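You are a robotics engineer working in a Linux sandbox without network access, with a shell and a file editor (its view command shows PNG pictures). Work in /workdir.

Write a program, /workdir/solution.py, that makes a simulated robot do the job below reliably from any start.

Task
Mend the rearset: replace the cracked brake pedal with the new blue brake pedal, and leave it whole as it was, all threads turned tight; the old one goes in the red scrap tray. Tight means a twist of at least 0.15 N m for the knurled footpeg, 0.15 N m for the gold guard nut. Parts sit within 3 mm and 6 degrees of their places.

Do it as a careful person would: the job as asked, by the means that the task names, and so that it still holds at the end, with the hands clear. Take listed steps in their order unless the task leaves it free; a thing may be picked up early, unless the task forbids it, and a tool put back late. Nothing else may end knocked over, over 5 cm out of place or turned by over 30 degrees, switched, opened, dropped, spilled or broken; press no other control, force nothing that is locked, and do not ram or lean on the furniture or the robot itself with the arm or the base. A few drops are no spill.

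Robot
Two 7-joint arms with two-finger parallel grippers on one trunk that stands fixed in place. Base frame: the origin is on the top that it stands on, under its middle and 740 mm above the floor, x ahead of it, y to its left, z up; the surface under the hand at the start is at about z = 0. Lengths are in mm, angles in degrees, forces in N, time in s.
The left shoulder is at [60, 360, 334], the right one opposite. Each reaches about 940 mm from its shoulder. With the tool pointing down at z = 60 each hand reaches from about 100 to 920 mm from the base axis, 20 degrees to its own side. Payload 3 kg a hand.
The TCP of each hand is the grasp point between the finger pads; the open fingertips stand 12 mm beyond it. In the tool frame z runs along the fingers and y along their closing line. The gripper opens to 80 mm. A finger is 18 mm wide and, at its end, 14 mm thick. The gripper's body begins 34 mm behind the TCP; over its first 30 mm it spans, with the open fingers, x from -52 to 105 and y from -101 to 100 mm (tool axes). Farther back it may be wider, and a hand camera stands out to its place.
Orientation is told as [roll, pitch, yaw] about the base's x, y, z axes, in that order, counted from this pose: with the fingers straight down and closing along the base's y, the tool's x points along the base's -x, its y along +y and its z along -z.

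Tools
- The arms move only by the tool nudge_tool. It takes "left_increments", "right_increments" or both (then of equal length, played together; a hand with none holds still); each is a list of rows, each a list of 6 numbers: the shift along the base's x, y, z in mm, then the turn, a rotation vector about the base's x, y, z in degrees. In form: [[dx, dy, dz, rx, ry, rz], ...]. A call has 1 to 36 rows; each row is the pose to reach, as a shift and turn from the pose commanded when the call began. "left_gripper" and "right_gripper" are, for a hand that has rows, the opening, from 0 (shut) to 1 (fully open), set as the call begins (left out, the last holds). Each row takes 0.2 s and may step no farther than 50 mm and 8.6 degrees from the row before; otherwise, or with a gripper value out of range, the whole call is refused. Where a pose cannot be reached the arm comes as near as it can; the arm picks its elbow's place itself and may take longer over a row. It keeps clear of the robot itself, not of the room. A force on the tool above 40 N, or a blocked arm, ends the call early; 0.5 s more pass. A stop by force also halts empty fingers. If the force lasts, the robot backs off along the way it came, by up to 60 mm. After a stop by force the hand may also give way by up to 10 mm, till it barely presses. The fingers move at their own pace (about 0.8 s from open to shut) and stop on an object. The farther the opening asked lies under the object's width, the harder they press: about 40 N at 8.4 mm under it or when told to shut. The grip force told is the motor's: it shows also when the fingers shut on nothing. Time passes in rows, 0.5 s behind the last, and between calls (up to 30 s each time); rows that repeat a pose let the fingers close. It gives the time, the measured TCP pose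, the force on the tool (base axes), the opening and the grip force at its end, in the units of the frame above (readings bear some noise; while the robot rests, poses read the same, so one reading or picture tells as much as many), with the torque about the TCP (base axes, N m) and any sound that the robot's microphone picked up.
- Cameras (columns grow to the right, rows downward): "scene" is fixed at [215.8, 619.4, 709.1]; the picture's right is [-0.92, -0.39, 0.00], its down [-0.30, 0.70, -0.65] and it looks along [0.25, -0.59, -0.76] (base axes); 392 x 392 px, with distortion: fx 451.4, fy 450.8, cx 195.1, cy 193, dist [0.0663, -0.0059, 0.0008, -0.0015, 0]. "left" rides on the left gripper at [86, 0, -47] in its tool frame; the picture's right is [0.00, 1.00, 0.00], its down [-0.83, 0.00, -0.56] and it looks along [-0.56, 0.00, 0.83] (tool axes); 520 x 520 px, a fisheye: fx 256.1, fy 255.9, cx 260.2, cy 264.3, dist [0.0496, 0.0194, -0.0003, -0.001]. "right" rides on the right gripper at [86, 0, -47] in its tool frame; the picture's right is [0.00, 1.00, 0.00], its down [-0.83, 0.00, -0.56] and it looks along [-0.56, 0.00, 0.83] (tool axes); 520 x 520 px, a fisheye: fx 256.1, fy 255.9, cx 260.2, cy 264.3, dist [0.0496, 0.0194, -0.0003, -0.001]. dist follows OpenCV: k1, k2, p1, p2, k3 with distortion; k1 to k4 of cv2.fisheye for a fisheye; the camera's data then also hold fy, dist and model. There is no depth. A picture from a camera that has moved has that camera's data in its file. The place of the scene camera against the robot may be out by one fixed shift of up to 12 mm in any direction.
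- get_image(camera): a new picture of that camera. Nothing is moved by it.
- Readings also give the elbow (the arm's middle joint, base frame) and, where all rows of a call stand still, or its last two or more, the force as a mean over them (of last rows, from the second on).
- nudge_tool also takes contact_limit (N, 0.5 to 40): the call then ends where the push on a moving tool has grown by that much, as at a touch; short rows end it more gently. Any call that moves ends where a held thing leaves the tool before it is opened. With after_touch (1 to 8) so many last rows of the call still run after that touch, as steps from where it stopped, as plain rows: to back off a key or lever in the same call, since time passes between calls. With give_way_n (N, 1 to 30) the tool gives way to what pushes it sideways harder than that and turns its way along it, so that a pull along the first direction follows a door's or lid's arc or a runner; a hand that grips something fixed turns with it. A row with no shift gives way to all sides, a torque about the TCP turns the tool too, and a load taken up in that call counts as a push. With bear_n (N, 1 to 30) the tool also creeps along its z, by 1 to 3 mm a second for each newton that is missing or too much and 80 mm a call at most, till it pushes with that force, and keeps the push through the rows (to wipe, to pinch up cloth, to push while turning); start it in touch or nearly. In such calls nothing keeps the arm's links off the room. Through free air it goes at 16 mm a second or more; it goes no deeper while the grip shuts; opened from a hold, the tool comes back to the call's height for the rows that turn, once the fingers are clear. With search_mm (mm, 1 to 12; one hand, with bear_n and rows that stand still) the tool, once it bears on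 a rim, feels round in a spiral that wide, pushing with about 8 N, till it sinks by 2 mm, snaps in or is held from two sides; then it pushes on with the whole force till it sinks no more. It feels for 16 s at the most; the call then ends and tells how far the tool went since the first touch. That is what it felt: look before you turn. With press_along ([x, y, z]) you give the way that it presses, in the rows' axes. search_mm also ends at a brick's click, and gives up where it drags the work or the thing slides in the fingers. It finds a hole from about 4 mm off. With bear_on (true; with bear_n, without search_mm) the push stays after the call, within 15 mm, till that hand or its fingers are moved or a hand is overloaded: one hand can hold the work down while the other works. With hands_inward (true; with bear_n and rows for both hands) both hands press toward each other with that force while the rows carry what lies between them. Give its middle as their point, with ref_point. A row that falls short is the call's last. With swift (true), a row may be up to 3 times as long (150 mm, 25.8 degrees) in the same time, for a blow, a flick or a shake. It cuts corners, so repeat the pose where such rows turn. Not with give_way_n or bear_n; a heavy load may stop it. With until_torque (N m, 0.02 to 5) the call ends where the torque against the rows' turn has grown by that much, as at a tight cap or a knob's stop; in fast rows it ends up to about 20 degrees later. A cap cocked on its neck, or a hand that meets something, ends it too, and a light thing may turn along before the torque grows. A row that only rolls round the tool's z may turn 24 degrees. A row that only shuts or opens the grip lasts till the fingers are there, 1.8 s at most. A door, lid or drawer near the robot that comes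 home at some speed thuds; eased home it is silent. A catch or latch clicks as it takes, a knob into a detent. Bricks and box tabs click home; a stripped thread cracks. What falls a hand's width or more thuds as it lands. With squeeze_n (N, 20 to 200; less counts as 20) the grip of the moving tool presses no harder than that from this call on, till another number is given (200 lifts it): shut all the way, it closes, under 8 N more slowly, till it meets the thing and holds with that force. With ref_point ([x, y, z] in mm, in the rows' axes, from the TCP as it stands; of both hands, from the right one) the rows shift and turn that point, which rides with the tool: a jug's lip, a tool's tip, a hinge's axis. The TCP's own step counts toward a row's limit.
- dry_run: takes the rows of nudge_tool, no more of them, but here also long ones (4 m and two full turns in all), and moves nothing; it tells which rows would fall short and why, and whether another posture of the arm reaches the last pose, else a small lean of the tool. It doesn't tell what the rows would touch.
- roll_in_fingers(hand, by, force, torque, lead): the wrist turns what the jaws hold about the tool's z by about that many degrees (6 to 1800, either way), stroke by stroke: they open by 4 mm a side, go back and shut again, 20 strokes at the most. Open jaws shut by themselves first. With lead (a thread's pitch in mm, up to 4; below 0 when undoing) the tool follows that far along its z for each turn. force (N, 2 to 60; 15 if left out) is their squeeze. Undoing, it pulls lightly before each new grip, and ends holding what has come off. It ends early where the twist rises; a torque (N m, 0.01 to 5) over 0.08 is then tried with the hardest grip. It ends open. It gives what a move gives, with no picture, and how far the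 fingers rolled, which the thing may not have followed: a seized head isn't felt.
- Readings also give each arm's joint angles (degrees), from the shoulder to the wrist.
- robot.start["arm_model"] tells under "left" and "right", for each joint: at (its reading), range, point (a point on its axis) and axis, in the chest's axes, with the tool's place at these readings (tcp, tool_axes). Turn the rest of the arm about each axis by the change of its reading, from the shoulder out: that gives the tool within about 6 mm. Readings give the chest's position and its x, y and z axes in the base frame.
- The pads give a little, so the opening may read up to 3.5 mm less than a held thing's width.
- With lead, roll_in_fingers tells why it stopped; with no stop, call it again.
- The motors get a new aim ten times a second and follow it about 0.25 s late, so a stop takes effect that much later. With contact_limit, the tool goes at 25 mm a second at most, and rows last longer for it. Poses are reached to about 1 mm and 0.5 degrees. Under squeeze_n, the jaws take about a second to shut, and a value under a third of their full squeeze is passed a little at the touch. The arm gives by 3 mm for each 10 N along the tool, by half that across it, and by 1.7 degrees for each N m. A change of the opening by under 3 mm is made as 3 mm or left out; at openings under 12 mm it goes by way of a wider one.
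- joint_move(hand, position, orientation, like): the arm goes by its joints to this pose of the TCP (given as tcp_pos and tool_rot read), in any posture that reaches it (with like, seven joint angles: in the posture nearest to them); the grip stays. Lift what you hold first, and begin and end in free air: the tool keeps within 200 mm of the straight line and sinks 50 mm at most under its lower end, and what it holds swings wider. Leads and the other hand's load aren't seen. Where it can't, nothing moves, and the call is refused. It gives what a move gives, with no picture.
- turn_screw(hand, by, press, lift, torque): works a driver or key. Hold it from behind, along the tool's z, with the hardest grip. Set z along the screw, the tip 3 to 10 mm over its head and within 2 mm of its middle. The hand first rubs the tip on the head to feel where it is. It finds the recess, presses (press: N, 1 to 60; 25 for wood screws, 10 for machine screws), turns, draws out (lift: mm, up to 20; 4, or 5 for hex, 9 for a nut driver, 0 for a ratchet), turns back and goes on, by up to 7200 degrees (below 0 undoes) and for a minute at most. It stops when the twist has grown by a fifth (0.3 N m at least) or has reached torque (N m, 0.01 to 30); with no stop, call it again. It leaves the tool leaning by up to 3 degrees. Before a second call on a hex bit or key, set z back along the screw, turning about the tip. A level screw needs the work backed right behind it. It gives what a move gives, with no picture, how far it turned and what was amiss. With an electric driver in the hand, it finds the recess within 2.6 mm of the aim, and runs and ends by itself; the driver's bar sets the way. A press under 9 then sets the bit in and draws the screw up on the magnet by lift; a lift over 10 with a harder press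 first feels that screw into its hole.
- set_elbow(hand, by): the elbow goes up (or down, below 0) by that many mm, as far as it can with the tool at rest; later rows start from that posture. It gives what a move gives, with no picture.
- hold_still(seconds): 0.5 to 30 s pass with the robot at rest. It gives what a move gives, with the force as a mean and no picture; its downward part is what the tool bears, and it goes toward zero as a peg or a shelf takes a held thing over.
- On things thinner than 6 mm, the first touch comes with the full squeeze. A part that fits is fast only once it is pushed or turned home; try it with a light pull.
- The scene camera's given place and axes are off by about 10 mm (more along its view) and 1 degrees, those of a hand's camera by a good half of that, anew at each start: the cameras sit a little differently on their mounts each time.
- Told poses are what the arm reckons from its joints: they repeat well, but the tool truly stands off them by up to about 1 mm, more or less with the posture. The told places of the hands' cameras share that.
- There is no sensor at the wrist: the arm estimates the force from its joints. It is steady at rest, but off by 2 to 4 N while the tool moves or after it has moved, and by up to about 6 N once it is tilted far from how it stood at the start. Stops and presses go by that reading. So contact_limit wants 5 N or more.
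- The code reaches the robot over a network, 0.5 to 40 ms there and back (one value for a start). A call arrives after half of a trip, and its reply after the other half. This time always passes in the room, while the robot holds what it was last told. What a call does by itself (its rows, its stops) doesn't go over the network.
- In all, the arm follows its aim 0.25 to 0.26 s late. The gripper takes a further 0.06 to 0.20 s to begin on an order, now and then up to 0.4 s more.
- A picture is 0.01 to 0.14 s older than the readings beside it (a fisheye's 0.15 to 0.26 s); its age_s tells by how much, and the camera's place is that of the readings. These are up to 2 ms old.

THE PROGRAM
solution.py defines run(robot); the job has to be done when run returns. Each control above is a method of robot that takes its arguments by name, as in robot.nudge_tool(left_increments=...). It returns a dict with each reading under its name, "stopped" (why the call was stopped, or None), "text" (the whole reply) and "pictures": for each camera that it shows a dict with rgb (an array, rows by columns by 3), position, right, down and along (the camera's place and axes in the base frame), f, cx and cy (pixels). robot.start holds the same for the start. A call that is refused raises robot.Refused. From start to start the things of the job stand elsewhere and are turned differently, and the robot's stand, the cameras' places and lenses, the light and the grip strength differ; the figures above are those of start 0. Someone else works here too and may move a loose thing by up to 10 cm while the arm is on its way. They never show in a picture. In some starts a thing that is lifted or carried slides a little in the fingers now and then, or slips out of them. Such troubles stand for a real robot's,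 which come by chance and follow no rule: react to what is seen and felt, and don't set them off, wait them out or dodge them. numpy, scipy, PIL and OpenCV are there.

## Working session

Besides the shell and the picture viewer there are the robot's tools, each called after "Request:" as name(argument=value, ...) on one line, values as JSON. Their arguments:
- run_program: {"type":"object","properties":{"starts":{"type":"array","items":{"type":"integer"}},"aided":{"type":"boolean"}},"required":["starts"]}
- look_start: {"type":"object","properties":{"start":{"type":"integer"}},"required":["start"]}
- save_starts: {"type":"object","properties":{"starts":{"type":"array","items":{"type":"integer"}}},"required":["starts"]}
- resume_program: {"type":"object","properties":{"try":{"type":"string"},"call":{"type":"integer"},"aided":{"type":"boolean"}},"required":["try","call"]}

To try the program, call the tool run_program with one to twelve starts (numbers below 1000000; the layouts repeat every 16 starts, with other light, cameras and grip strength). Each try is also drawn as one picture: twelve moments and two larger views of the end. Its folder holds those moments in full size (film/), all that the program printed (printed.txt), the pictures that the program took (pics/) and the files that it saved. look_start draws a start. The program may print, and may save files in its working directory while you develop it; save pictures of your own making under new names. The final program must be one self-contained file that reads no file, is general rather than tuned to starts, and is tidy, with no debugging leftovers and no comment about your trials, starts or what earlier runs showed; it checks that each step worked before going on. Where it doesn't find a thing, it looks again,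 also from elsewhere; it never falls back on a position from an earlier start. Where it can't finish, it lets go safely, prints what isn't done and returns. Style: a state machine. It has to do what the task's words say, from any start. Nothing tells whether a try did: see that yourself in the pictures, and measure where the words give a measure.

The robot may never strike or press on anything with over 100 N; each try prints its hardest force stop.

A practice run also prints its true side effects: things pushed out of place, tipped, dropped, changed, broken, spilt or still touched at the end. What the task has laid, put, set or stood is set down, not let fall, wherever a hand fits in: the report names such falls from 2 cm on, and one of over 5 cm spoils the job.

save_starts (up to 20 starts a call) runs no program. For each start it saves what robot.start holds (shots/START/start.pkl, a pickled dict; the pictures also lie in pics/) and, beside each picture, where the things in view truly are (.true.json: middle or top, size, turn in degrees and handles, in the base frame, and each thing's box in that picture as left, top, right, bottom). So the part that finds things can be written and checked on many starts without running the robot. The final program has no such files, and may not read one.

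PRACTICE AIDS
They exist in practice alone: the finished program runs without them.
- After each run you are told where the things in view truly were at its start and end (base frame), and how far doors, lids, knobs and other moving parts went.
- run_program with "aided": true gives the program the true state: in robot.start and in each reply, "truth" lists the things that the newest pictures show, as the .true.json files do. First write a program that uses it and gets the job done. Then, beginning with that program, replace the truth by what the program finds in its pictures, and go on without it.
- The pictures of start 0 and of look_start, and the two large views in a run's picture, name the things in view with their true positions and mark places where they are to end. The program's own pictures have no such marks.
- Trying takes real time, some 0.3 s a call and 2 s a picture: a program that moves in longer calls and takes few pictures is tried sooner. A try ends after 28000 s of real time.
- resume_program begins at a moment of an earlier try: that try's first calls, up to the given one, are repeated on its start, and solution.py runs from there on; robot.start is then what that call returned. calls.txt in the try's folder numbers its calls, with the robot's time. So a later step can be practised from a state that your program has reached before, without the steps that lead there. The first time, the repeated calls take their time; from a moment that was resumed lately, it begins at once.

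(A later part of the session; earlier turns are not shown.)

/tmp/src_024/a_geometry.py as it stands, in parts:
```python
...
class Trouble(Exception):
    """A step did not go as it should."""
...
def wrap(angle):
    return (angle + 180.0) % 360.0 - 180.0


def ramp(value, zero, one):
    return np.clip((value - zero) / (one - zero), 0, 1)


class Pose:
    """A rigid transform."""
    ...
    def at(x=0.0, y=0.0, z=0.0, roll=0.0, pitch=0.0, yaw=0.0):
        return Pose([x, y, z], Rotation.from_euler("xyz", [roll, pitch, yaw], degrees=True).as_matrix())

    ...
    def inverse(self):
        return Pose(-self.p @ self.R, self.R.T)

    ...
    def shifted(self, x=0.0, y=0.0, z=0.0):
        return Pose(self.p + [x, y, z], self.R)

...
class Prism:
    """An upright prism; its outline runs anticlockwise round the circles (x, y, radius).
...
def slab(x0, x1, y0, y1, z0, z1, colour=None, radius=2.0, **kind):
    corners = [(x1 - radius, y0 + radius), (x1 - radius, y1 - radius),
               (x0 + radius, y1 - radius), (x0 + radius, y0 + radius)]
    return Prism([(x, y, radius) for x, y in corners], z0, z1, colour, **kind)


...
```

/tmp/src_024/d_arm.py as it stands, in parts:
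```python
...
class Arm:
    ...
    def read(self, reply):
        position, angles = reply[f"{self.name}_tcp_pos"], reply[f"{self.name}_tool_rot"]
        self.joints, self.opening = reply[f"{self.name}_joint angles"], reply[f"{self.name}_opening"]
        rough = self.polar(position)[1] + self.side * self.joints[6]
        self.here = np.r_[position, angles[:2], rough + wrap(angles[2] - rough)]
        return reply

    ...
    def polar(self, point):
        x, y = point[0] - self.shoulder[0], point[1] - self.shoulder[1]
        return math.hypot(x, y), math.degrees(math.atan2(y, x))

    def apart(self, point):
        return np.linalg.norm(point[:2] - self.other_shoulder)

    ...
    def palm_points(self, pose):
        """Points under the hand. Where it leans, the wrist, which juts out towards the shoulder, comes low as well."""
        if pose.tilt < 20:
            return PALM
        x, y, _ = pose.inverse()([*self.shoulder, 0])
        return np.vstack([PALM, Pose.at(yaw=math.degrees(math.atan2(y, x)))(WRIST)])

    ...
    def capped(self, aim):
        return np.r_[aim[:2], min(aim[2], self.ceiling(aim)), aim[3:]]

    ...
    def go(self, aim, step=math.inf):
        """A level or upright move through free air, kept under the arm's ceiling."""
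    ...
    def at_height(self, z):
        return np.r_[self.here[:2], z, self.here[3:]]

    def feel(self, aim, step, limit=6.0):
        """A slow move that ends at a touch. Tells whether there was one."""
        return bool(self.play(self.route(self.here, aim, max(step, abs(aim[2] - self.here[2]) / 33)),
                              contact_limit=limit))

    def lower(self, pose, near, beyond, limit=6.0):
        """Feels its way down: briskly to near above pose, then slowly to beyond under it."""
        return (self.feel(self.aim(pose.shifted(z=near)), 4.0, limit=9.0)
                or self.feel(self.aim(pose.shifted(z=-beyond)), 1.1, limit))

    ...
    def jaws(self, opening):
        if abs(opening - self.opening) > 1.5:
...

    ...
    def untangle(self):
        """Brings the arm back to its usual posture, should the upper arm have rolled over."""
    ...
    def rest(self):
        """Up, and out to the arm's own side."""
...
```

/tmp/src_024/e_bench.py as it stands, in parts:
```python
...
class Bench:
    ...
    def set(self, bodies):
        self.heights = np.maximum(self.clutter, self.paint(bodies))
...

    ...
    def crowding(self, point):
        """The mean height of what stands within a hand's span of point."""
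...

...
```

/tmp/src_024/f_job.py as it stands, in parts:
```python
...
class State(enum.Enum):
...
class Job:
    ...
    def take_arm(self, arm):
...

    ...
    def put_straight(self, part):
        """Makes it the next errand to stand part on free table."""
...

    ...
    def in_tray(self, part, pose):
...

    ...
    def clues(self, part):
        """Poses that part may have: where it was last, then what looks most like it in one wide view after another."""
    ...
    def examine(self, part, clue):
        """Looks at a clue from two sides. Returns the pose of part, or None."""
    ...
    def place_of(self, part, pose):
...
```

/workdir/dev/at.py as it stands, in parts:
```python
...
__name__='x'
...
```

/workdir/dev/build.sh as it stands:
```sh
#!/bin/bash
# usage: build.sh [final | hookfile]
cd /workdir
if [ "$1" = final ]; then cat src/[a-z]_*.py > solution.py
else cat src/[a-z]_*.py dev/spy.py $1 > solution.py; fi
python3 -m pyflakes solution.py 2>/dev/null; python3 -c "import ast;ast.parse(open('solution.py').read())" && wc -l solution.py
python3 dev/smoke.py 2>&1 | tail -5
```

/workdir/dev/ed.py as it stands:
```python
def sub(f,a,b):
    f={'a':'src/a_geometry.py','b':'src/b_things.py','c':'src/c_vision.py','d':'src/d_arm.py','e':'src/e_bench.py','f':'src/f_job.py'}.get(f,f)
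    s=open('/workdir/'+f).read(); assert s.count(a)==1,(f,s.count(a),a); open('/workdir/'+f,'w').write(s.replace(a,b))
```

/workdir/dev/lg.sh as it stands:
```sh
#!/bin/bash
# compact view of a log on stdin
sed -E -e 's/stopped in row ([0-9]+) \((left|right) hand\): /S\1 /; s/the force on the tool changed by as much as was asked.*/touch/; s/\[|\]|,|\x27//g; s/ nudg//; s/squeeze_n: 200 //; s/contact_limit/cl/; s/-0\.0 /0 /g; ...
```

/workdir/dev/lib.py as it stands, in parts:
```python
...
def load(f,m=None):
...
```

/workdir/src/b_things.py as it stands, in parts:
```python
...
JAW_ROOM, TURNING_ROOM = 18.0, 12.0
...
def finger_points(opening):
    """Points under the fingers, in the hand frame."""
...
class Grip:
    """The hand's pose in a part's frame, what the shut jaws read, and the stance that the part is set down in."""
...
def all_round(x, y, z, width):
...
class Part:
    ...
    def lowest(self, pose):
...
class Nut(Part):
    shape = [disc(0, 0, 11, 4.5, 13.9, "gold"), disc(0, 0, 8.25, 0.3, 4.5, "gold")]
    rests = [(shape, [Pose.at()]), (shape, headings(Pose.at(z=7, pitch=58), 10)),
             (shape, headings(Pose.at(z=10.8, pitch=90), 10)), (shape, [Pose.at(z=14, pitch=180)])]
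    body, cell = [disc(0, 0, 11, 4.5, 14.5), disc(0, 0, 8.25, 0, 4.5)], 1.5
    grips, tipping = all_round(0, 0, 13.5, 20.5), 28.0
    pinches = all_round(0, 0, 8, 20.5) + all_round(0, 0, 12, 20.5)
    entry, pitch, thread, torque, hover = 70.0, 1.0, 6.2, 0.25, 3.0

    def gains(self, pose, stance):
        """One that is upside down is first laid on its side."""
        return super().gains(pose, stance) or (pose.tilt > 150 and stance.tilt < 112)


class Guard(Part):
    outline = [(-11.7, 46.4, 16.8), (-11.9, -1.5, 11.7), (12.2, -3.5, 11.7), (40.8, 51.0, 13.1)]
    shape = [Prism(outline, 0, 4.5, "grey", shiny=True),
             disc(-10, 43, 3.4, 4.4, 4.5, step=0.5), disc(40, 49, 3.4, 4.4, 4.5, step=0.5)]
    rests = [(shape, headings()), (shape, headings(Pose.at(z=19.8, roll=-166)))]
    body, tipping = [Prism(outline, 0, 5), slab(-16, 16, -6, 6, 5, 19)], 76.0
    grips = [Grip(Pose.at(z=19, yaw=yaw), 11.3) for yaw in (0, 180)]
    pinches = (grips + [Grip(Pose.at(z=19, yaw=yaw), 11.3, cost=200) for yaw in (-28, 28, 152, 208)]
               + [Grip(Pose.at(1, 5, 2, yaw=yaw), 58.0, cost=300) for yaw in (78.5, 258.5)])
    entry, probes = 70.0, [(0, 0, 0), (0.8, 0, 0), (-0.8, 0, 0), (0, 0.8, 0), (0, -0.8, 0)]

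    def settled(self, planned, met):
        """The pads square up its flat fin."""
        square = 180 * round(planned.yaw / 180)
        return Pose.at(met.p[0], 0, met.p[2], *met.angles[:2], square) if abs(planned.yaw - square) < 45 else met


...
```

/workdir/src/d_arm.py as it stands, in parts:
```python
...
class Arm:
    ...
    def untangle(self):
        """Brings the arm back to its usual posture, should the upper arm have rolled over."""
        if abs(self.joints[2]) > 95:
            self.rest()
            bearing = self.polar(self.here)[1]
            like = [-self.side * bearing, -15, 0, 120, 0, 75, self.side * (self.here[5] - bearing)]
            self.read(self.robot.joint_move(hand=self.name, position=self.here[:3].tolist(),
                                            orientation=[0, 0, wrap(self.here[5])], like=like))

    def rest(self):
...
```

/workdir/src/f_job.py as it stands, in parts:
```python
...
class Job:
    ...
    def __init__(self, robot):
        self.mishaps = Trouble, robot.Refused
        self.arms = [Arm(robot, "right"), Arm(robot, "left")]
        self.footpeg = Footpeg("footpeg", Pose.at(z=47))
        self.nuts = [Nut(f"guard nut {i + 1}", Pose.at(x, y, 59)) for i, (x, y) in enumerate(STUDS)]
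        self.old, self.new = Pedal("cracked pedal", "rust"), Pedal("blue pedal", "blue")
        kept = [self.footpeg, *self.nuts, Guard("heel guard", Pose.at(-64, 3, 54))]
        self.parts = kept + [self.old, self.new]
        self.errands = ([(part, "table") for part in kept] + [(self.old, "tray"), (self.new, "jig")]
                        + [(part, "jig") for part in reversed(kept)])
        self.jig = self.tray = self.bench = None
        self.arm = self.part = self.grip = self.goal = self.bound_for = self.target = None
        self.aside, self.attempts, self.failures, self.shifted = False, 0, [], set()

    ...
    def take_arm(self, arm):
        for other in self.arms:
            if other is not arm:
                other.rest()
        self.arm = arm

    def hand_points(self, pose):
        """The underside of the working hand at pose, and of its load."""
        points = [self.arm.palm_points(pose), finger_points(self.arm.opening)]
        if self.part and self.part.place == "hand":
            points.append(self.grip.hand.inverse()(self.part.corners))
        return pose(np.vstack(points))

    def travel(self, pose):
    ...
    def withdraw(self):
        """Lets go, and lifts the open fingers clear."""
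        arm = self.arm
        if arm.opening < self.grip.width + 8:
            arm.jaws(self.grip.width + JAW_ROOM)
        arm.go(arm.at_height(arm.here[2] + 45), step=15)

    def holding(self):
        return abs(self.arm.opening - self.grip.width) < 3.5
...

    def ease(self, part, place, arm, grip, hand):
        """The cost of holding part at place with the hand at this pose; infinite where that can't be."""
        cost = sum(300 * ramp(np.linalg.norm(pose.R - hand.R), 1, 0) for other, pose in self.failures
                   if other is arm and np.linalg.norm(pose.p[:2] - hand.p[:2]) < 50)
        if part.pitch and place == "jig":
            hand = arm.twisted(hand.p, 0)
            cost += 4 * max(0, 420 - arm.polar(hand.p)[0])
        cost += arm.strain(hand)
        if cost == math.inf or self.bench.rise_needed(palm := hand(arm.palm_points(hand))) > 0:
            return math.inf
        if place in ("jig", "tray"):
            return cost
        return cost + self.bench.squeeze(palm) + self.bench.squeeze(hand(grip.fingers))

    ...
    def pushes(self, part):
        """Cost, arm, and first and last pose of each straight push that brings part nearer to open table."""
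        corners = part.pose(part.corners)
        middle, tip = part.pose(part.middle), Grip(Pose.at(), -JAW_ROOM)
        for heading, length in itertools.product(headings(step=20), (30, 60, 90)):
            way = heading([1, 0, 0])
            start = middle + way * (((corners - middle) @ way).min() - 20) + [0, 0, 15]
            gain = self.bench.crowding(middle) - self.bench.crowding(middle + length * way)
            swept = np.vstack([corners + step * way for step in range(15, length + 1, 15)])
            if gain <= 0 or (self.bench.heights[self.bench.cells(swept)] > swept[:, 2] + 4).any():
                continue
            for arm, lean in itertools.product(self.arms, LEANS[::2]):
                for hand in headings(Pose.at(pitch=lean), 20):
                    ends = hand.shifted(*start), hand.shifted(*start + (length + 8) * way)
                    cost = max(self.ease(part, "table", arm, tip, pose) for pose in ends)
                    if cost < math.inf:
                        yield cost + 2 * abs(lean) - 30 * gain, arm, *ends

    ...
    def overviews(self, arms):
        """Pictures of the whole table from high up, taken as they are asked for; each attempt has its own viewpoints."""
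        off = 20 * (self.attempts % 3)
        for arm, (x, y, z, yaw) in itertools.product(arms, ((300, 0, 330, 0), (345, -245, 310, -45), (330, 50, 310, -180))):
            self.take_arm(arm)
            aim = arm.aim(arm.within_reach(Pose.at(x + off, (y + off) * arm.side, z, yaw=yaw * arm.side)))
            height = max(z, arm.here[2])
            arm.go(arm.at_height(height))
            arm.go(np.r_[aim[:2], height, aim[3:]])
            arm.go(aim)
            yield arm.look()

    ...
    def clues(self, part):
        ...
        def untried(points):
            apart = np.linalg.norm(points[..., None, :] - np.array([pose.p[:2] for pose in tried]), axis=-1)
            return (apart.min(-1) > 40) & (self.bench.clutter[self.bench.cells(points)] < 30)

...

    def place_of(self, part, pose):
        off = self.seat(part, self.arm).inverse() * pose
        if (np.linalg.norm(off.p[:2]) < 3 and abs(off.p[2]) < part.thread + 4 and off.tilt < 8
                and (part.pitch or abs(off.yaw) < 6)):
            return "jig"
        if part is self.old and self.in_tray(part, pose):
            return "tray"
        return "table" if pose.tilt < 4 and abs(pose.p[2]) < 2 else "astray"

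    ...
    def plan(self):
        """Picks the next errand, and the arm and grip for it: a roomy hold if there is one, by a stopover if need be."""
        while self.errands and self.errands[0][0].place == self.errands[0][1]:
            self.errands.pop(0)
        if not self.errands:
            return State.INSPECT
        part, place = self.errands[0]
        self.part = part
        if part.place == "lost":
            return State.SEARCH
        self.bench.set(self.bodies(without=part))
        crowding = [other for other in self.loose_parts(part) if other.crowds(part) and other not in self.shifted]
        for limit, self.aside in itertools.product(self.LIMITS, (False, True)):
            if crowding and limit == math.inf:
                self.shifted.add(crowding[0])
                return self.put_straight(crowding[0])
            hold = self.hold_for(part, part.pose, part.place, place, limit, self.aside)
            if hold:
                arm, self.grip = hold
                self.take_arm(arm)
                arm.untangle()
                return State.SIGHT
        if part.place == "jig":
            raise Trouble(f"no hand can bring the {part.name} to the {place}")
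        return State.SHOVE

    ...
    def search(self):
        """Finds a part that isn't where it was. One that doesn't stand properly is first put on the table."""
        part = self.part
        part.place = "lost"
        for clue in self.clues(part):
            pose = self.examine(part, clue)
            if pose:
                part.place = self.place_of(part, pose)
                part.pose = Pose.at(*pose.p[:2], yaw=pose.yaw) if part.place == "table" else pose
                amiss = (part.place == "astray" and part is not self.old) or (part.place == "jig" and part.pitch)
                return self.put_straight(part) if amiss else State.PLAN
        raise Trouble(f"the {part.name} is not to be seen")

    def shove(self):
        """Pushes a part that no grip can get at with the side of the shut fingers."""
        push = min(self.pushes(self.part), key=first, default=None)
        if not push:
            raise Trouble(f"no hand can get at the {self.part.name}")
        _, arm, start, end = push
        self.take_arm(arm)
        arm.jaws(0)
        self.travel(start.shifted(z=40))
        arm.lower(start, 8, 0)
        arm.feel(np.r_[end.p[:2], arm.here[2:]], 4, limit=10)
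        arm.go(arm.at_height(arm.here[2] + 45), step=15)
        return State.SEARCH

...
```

View /tmp/m.png

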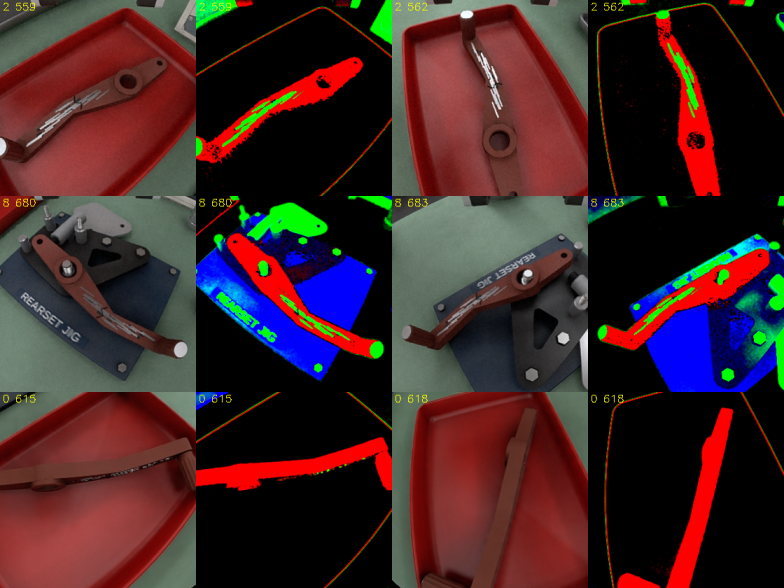

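```bash
cd /workdir; python3 - <<'E'
exec(open('dev/ed.py').read())
sub('d','''        """Brings the arm back to its usual posture, should the upper arm have rolled over."""
        if abs(self.joints[2]) > 95:
            self.rest()
            bearing = self.polar(self.here)[1]
            like = [-self.side * bearing, -15, 0, 120, 0, 75, self.side * (self.here[5] - bearing)]
            self.read(self.robot.joint_move(hand=self.name, position=self.here[:3].tolist(),
                                            orientation=[0, 0, wrap(self.here[5])], like=like))
''','''        """Brings the arm back to its usual posture, should the upper arm or the forearm have rolled over."""
        if max(abs(self.joints[2]), abs(self.joints[4])) > 95:
            with contextlib.suppress(OutOfReach):
                self.rest()
            bearing = self.polar(self.here)[1]
            self.read(self.robot.joint_move(hand=self.name, position=self.capped(self.at_height(self.HIGH))[:3].tolist(),
                                            orientation=[0, 0, bearing], like=[-self.side * bearing, -15, 0, 120, 0, 75, 0]))
''')
sub('b','''    body, tipping = [Prism(outline, 0, 5), slab(-16, 16, -6, 6, 5, 19)], 76.0
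''','''    body, tipping = [Prism(outline, 0, 5), slab(-16, 16, -6, 6, 5, 19)], 45.0
''')
sub('b','''    pinches = (grips + [Grip(Pose.at(z=19, yaw=yaw), 11.3, cost=200) for yaw in (-28, 28, 152, 208)]
               + [Grip(Pose.at(1, 5, 2, yaw=yaw), 58.0, cost=300) for yaw in (78.5, 258.5)])
''','''    pinches = grips + [Grip(Pose.at(z=19, yaw=yaw), 11.3, cost=200) for yaw in (-28, 28, 152, 208)]
''')
sub('b','''    pinches = all_round(0, 0, 8, 20.5) + all_round(0, 0, 12, 20.5)
''','''    pinches = (all_round(0, 0, 8, 20.5) + all_round(0, 0, 12, 20.5)
               + [Grip(Pose.at(z=7, roll=roll), 13.5, cost=100) for roll in (90, -90)])
''')
sub('f','''        """The underside of the working hand at pose, and of its load."""
        points = [self.arm.palm_points(pose), finger_points(self.arm.opening)]
        if self.part and self.part.place == "hand":
            points.append(self.grip.hand.inverse()(self.part.corners))
        return pose(np.vstack(points))
''','''        """The underside of the working hand at pose and of its load, with room for a lost part to stand below."""
        points = [self.arm.palm_points(pose), finger_points(self.arm.opening)]
        points += [self.grip.hand.inverse()(part.corners) for part in self.parts if part.place == "hand"]
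        return pose.shifted(z=-sum(part.height for part in self.parts if part.place == "lost"))(np.vstack(points))
''')
sub('f','''    def ease(self, part''','''    def failures_near(self, pose):
        return [(arm, hand) for arm, hand in self.failures if np.linalg.norm(hand.p[:2] - pose.p[:2]) < 50]

    def ease(self, part''')
sub('f','''        cost = sum(300 * ramp(np.linalg.norm(pose.R - hand.R), 1, 0) for other, pose in self.failures
                   if other is arm and np.linalg.norm(pose.p[:2] - hand.p[:2]) < 50)
''','''        cost = sum(300 * ramp(np.linalg.norm(pose.R - hand.R), 1, 0) for other, pose in self.failures_near(hand) if other is arm)
''')
sub('f','''            start = middle + way * (((corners - middle) @ way).min() - 20) + [0, 0, 15]
''','''            ahead, across, _ = heading.inverse()(corners - middle).T
            start = np.r_[(middle + way * (ahead[np.abs(across) < 15].min() - 20))[:2], part.lowest(part.pose) + 20]
''')
sub('f','''        arm.lower(start, 8, 0)
        arm.feel(np.r_[end.p[:2], arm.here[2:]], 4, limit=10)
''','''        if arm.lower(start, 8, 6):
            arm.go(arm.at_height(arm.here[2] + 3))
        arm.feel(np.r_[end.p[:2], arm.here[2:]], 4, limit=10)
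''')
sub('f','self.shifted.add(crowding[0])','self.shifted |= {part, crowding[0]}')
sub('f','''            return (apart.min(-1) > 40) & (self.bench''','''            return (apart.min(-1) > 40) & (points[..., 0] > 50) & (self.bench''')
sub('f','''    def place_of(self, part, pose):
''','''    def place_of(self, part, pose):
        """The old pedal is laid anew even where it has fallen into the tray, unless that keeps failing."""
''')
sub('f','if part is self.old and self.in_tray(part, pose):','if part is self.old and self.in_tray(part, pose) and len(self.failures) > 4:')
sub('f','''        """Finds a part that isn't where it was. One that doesn't stand properly is first put on the table."""
        part = self.part
        part.place = "lost"
        for clue in self.clues(part):
            pose = self.examine(part, clue)
            if pose:
                part.place = self.place_of(part, pose)
                part.pose = Pose.at(*pose.p[:2], yaw=pose.yaw) if part.place == "table" else pose
                amiss = (part.place == "astray" and part is not self.old) or (part.place == "jig" and part.pitch)
                return self.put_straight(part) if amiss else State.PLAN
        raise Trouble(f"the {part.name} is not to be seen")
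''','''        """Finds a part that isn't where it was. One that doesn't stand properly is first put on the table.

        A find at which the hand has failed again and again may be a look-alike, so the search then goes on.
        """
        part, pose = self.part, None
        part.place = "lost"
        for clue in self.clues(part):
            pose = self.examine(part, clue) or pose
            if pose and len(self.failures_near(pose)) % 3 < 2:
                break
        if not pose:
            raise Trouble(f"the {part.name} is not to be seen")
        part.place = self.place_of(part, pose)
        part.pose = Pose.at(*pose.p[:2], yaw=pose.yaw) if part.place == "table" else pose
        amiss = (part.place == "astray" and part is not self.old) or (part.place == "jig" and part.pitch)
        return self.put_straight(part) if amiss else State.PLAN
''')
E
sed -n 262,304p runs/025_start12/log.txt | grep " nudg\|^[A-Z]" | dev/lg.sh 230 | sed -E 's/ L .*->//; s/ F .* j / j /'
```

```text
GRASP footpeg t=318
 196 324 358.3 -212 145.2 0.1 34.3 -179.5 j 63 28 4 112 -57 41 -68 
 197 325 350.9 -205 145.3 0 42 151.3 j 64 25 -2 119 -91 21 -62 
 198 327 351.3 -204.7 55.3 0 41.9 151.9 j 66 37 -4 113 -103 21 -47 
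 199 329 351.1 -205.2 23.7 0 41.9 151.4 j 66 41 -3 110 -108 22 -42 
 200 331 350.9 -204.7 17.8 0 41.9 151.4 j 66 42 -3 109 -108 22 -41 
 201 332 350.7 -205.4 17.4 0 42.3 151.5 j 66 42 -3 109 -109 22 -41 
LIFT footpeg t=332
 202 333 350.9 -205.1 29.4 0.1 42.2 151.5 j 66 40 -3 110 -108 22 -42 
CARRY footpeg t=333
 203 334 350.2 -204.9 97.8 0 42.2 151.5 j 65 31 -3 116 -98 21 -53 
 204 339 366.2 -184.2 98.1 0.1 -9.9 -96.3 j 46 31 14 117 -2 25 -37 
 205 344 376.1 -168.3 97.6 -0.1 -48 -15.1 j 104 54 -32 100 122 -24 -55 
LAY footpeg t=344
 206 346 375.7 -170.2 72.5 -0.1 -48 -15.1 j 101 56 -26 101 110 -26 -43 
 207 349 376.2 -169.5 65.9 -0.1 -48.1 -15.2 j 101 57 -26 102 110 -25 -41 S9 touch
RELEASE footpeg t=349
 208 350 376.2 -169.6 65.8 -0.2 -48.1 -14.6 j 100 57 -26 101 110 -26 -42 
 209 351 375.7 -169.6 110.9 -0.2 -48.1 -14.7 j 100 50 -26 102 116 -28 -51 
VERIFY footpeg t=351
 210 352 376.5 -169.6 135.5 -0.2 -48.1 -14.7 j 98 47 -24 102 116 -30 -55 
 211 353 390.2 -172.5 133.5 -0.1 -33.7 -14.9 j 88 47 -25 85 162 -33 -108 {left hand out of reach approached as fa: row 3 (row 3: joint 5 6 at its end (1 is at the shoulder); s
PLAN footpeg t=354
SIGHT footpeg t=354
 214 355 391.5 -171 133.1 -0.3 -32.7 -15.1 j 86 47 -24 85 162 -33 -110 {left hand out of reach approached as fa: row 1 (row 1: joint 5 6 at its end (1 is at the shoulder);
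GRASP footpeg t=356
 217 357 390.5 -171 133.1 -0.9 -32.1 -14.8 j 86 46 -23 85 163 -33 -110 {left hand out of reach approached as fa: row 1 (row 1: joint 5 6 at its end (1 is at the shoulder); shor
```

```bash
cd /workdir; python3 - <<'E'
exec(open('dev/ed.py').read())
sub('d','''should the upper arm or the forearm have rolled over."""
        if max(abs(self.joints[2]), abs(self.joints[4])) > 95:''','''should the upper arm have rolled over or the wrist have flipped."""
        if abs(self.joints[2]) > 95 or self.joints[5] < 0:''')
sub('f','''            arm.jaws(self.grip.width + JAW_ROOM)
        arm.go(arm.at_height(arm.here[2] + 45), step=15)
''','''            arm.jaws(self.grip.width + JAW_ROOM)
        arm.go(arm.at_height(arm.here[2] + 45), step=15)
        arm.untangle()
''')
E
cat runs/02[03]_*/log.txt runs/019*/log.txt | grep -o " j \[.*" | tr -d '[],' | awk '{print $7}' | sort -n | uniq -c | head -4 | xargs; for r in runs/025*; do grep -o " j \[.*" $r/log.txt | tr -d '[],' | awk '$7<0{n++} END{printf n+0 " "}'; done
python3 dev/mkresume.py 025_start12 209 12 && dev/build.sh dev/h_resume.py
```

```text
6 0 8 1 12 2 11 3
0 2040 9 0 4 0 1566 solution.py
smoke ok
```

Request:
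resume_program(try="025_start12", call=209, aided=true)

```text
start 12: the program ran to its end; ended at 354 s after 2 calls; force stops 0; side effects: none; picture: runs/026_start12/film.png
truly, at the start (base frame, mm): blue brake pedal middle [247.0, -279.0, 23.0], turned -29.0 degrees; heel guard middle [272.0, 55.0, 64.0], turned -94.0 degrees; knurled footpeg middle [240.0, 6.0, 87.0], turned -94.0 degrees; gold guard nut middle [292.0, 76.0, 66.0], turned -94.0 degrees; gold guard nut middle [294.0, 26.0, 66.0], turned -94.0 degrees; cracked brake pedal middle [233.0, -32.0, 53.0], turned -94.0 degrees; red scrap tray top [318.0, 241.0, 4.0], turned -94.0 degrees; rearset leaflet middle [562.0, -144.0, 133.0], turned -84.0 degrees; awning silicone spray can middle [598.0, -502.0, 107.0], turned -94.0 degrees; awning copper paste tin middle [478.0, -498.0, 34.0], turned -94.0 degrees; awning degreaser can middle [670.0, 455.0, 107.0], turned -94.0 degrees; steel drip pan middle [424.0, -489.0, 10.0], turned -94.0 degrees; red scrap tray middle [318.0, 241.0, 15.0], turned -94.0 degrees; steel drip pan middle [496.0, 468.0, 10.0], turned -94.0 degrees
truly, at the end (base frame, mm): blue brake pedal middle [247.0, -279.0, 23.0], turned -29.0 degrees; heel guard middle [272.0, 55.0, 64.0], turned -94.0 degrees; knurled footpeg middle [383.0, -170.0, 40.0], turned 143.0 degrees; gold guard nut middle [292.0, 76.0, 66.0], turned -94.0 degrees; gold guard nut middle [294.0, 26.0, 66.0], turned -94.0 degrees; cracked brake pedal middle [233.0, -32.0, 53.0], turned -94.0 degrees; red scrap tray top [318.0, 241.0, 4.0], turned -94.0 degrees; rearset leaflet middle [562.0, -144.0, 133.0], turned -84.0 degrees; awning silicone spray can middle [598.0,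 -502.0, 107.0], turned -94.0 degrees; awning copper paste tin middle [478.0, -498.0, 34.0], turned -94.0 degrees; steel drip pan middle [424.0, -489.0, 10.0], turned -94.0 degrees
plan: left arm can't reach its aim | ~~~^^^^^^^^^^^^^^^^^^^^^^^^^^^^^^^
  File "solution.py", line 1012, in ease
    cost = sum(300 * ramp(np.linalg.norm(pose.R - hand.R), 1, 0) for other, pose in self.failures_near(hand) if other is arm)
                                                                                    ~~~~~~~~~~~~~~~~~~^^^^^^
  File "solution.py", line 1008, in failures_near
    return [(arm, hand) for arm, hand in self.failures if np.linalg.norm(hand.p[:2] - pose.p[:2]) < 50]
                                                                         ^^^^^^
AttributeError: 'NoneType' object has no attribute 'p'
```

```bash
cd /workdir; python3 - <<'E'
exec(open('dev/ed.py').read())
sub('f','''        for other in self.arms:
            if other is not arm:
                other.rest()
''','''        for other in self.arms:
            other.untangle()
            if other is not arm:
                other.rest()
''')
sub('f','''                self.take_arm(arm)
                arm.untangle()
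''','''                self.take_arm(arm)
''')
sub('f','''self.bound_for = self.target = None
        self.aside, self.attempts, self.failures, self.shifted = False, 0, [], set()''','''self.bound_for = None
        self.target, self.aside = Pose.at(), False
        self.attempts, self.failures, self.shifted = 0, [], set()''')
E
python3 dev/mkresume.py 025_start12 209 25 && dev/build.sh dev/h_resume.py
```

```text
1567 solution.py
smoke ok
```

Request:
resume_program(try="025_start12", call=209, aided=true)

```text
start 12: the program ran to its end; ended at 379 s after 11 calls; force stops 0; side effects: rs nut1 is still touched; picture: runs/027_start12/film.png
truly, at the start (base frame, mm): blue brake pedal middle [247.0, -279.0, 23.0], turned -29.0 degrees; heel guard middle [272.0, 55.0, 64.0], turned -94.0 degrees; knurled footpeg middle [240.0, 6.0, 87.0], turned -94.0 degrees; gold guard nut middle [292.0, 76.0, 66.0], turned -94.0 degrees; gold guard nut middle [294.0, 26.0, 66.0], turned -94.0 degrees; cracked brake pedal middle [233.0, -32.0, 53.0], turned -94.0 degrees; red scrap tray top [318.0, 241.0, 4.0], turned -94.0 degrees; rearset leaflet middle [562.0, -144.0, 133.0], turned -84.0 degrees; awning silicone spray can middle [598.0, -502.0, 107.0], turned -94.0 degrees; awning copper paste tin middle [478.0, -498.0, 34.0], turned -94.0 degrees; awning degreaser can middle [670.0, 455.0, 107.0], turned -94.0 degrees; steel drip pan middle [424.0, -489.0, 10.0], turned -94.0 degrees; red scrap tray middle [318.0, 241.0, 15.0], turned -94.0 degrees; steel drip pan middle [496.0, 468.0, 10.0], turned -94.0 degrees
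truly, at the end (base frame, mm): blue brake pedal middle [247.0, -279.0, 23.0], turned -29.0 degrees; heel guard middle [272.0, 55.0, 64.0], turned -94.0 degrees; knurled footpeg middle [383.0, -170.0, 40.0], turned 143.0 degrees; gold guard nut middle [292.0, 76.0, 67.0], turned -94.0 degrees; gold guard nut middle [294.0, 26.0, 66.0], turned -94.0 degrees; cracked brake pedal middle [233.0, -32.0, 53.0], turned -94.0 degrees; red scrap tray top [318.0, 241.0, 4.0], turned -94.0 degrees; red scrap tray middle [318.0, 241.0, 15.0], turned -94.0 degrees; rearset leaflet middle [562.0, -144.0, 133.0], turned -84.0 degrees; awning degreaser can middle [670.0, 455.0, 107.0], turned -94.0 degrees; steel drip pan middle [496.0, 468.0, 10.0], turned -94.0 degrees
dev stop
```

```bash
cd /workdir; head -8 runs/027_start12/log.txt | dev/lg.sh 220
```

```text
PLAN t=351
 1 353 L 9x0 0 319 0 0 0 -> 376.2 -168.1 270.4 0.1 -48.4 -15.4 F 2.3 0.8 -1.3 op 40.7 j 114 42 -53 93 164 -33 -107 {left hand out of reach approached as fa: row 5 (row 5: joint 5 6 at its end (1 is at the shoulder); shor
 2 358 L join {position: 376.2 -168.1 430 orientation: 0 0 -59.08892408956205 like: 59.08892408956205 -15 0 120 0 75 0} -> 376.5 -167.9 430.2 0.2 0 -59.1 F 1.6 0.6 1.2 op 40.7 j 59 10 0 92 0 79 0 
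 3 359 L 2x0 0 -0.2 0 0 0 -> 376.3 -168.1 430 0.2 0 -59.2 F 1.6 0.6 1.1 op 40.7 j 59 10 0 92 0 79 0 
 4 364 L 23x130.5 696.1 0 -0.2 0.1 79.7 -> 506.4 528.6 429.8 -0.2 0 20.6 F -0.6 0 -0.7 op 40.7 j 17 -18 -34 120 -10 75 8 
 5 366 L 5x-76.4 91.4 0.2 0.2 0.1 14.4 -> 430 619.8 430.1 -0.1 0.2 35.1 F -0.4 1.3 1.7 op 40.7 j 10 -26 -38 124 -16 77 14 
 = right guard nut 1 jig pose 290.96 78.06 59 0 0 -94.14 grip 0 0 13.5 0 0 0 goal None None cpu 0.3
SIGHT guard nut 1 t=366
```

```bash
cd /workdir && ls && wc -l src/*.py && cat dev/off_all.sh && cat dev/build.sh
```

```text
dev
pics
runs
shots
solution.py
src
start0
  169 src/a_geometry.py
  194 src/b_things.py
  218 src/c_vision.py
  195 src/d_arm.py
   69 src/e_bench.py
  637 src/f_job.py
 1482 total
#!/bin/bash
cd /workdir
(python3 dev/offline.py $(awk 'NR%2' dev/all) & python3 dev/offline.py $(awk 'NR%2==0' dev/all); wait) 2>&1 | sed 's/start//' | awk '{print $1%16, $0}' | sort -n | awk '{printf "%s[%s c%s n%s z%s%s] ", ($1!=p?"\nL"$1" ":""), $3,$5,$6,$7,($8?" "$8" "$9" "$10" "$11" "$12" "$13" "$14:""); p=$1} BEGIN{p=-1}' | tr '\n' ' '; echo
#!/bin/bash
# usage: build.sh [final | hookfile]
cd /workdir
if [ "$1" = final ]; then cat src/[a-z]_*.py > solution.py
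else cat src/[a-z]_*.py dev/spy.py $1 > solution.py; fi
python3 -m pyflakes solution.py 2>/dev/null; python3 -c "import ast;ast.parse(open('solution.py').read())" && wc -l solution.py
python3 dev/smoke.py 2>&1 | tail -5
```

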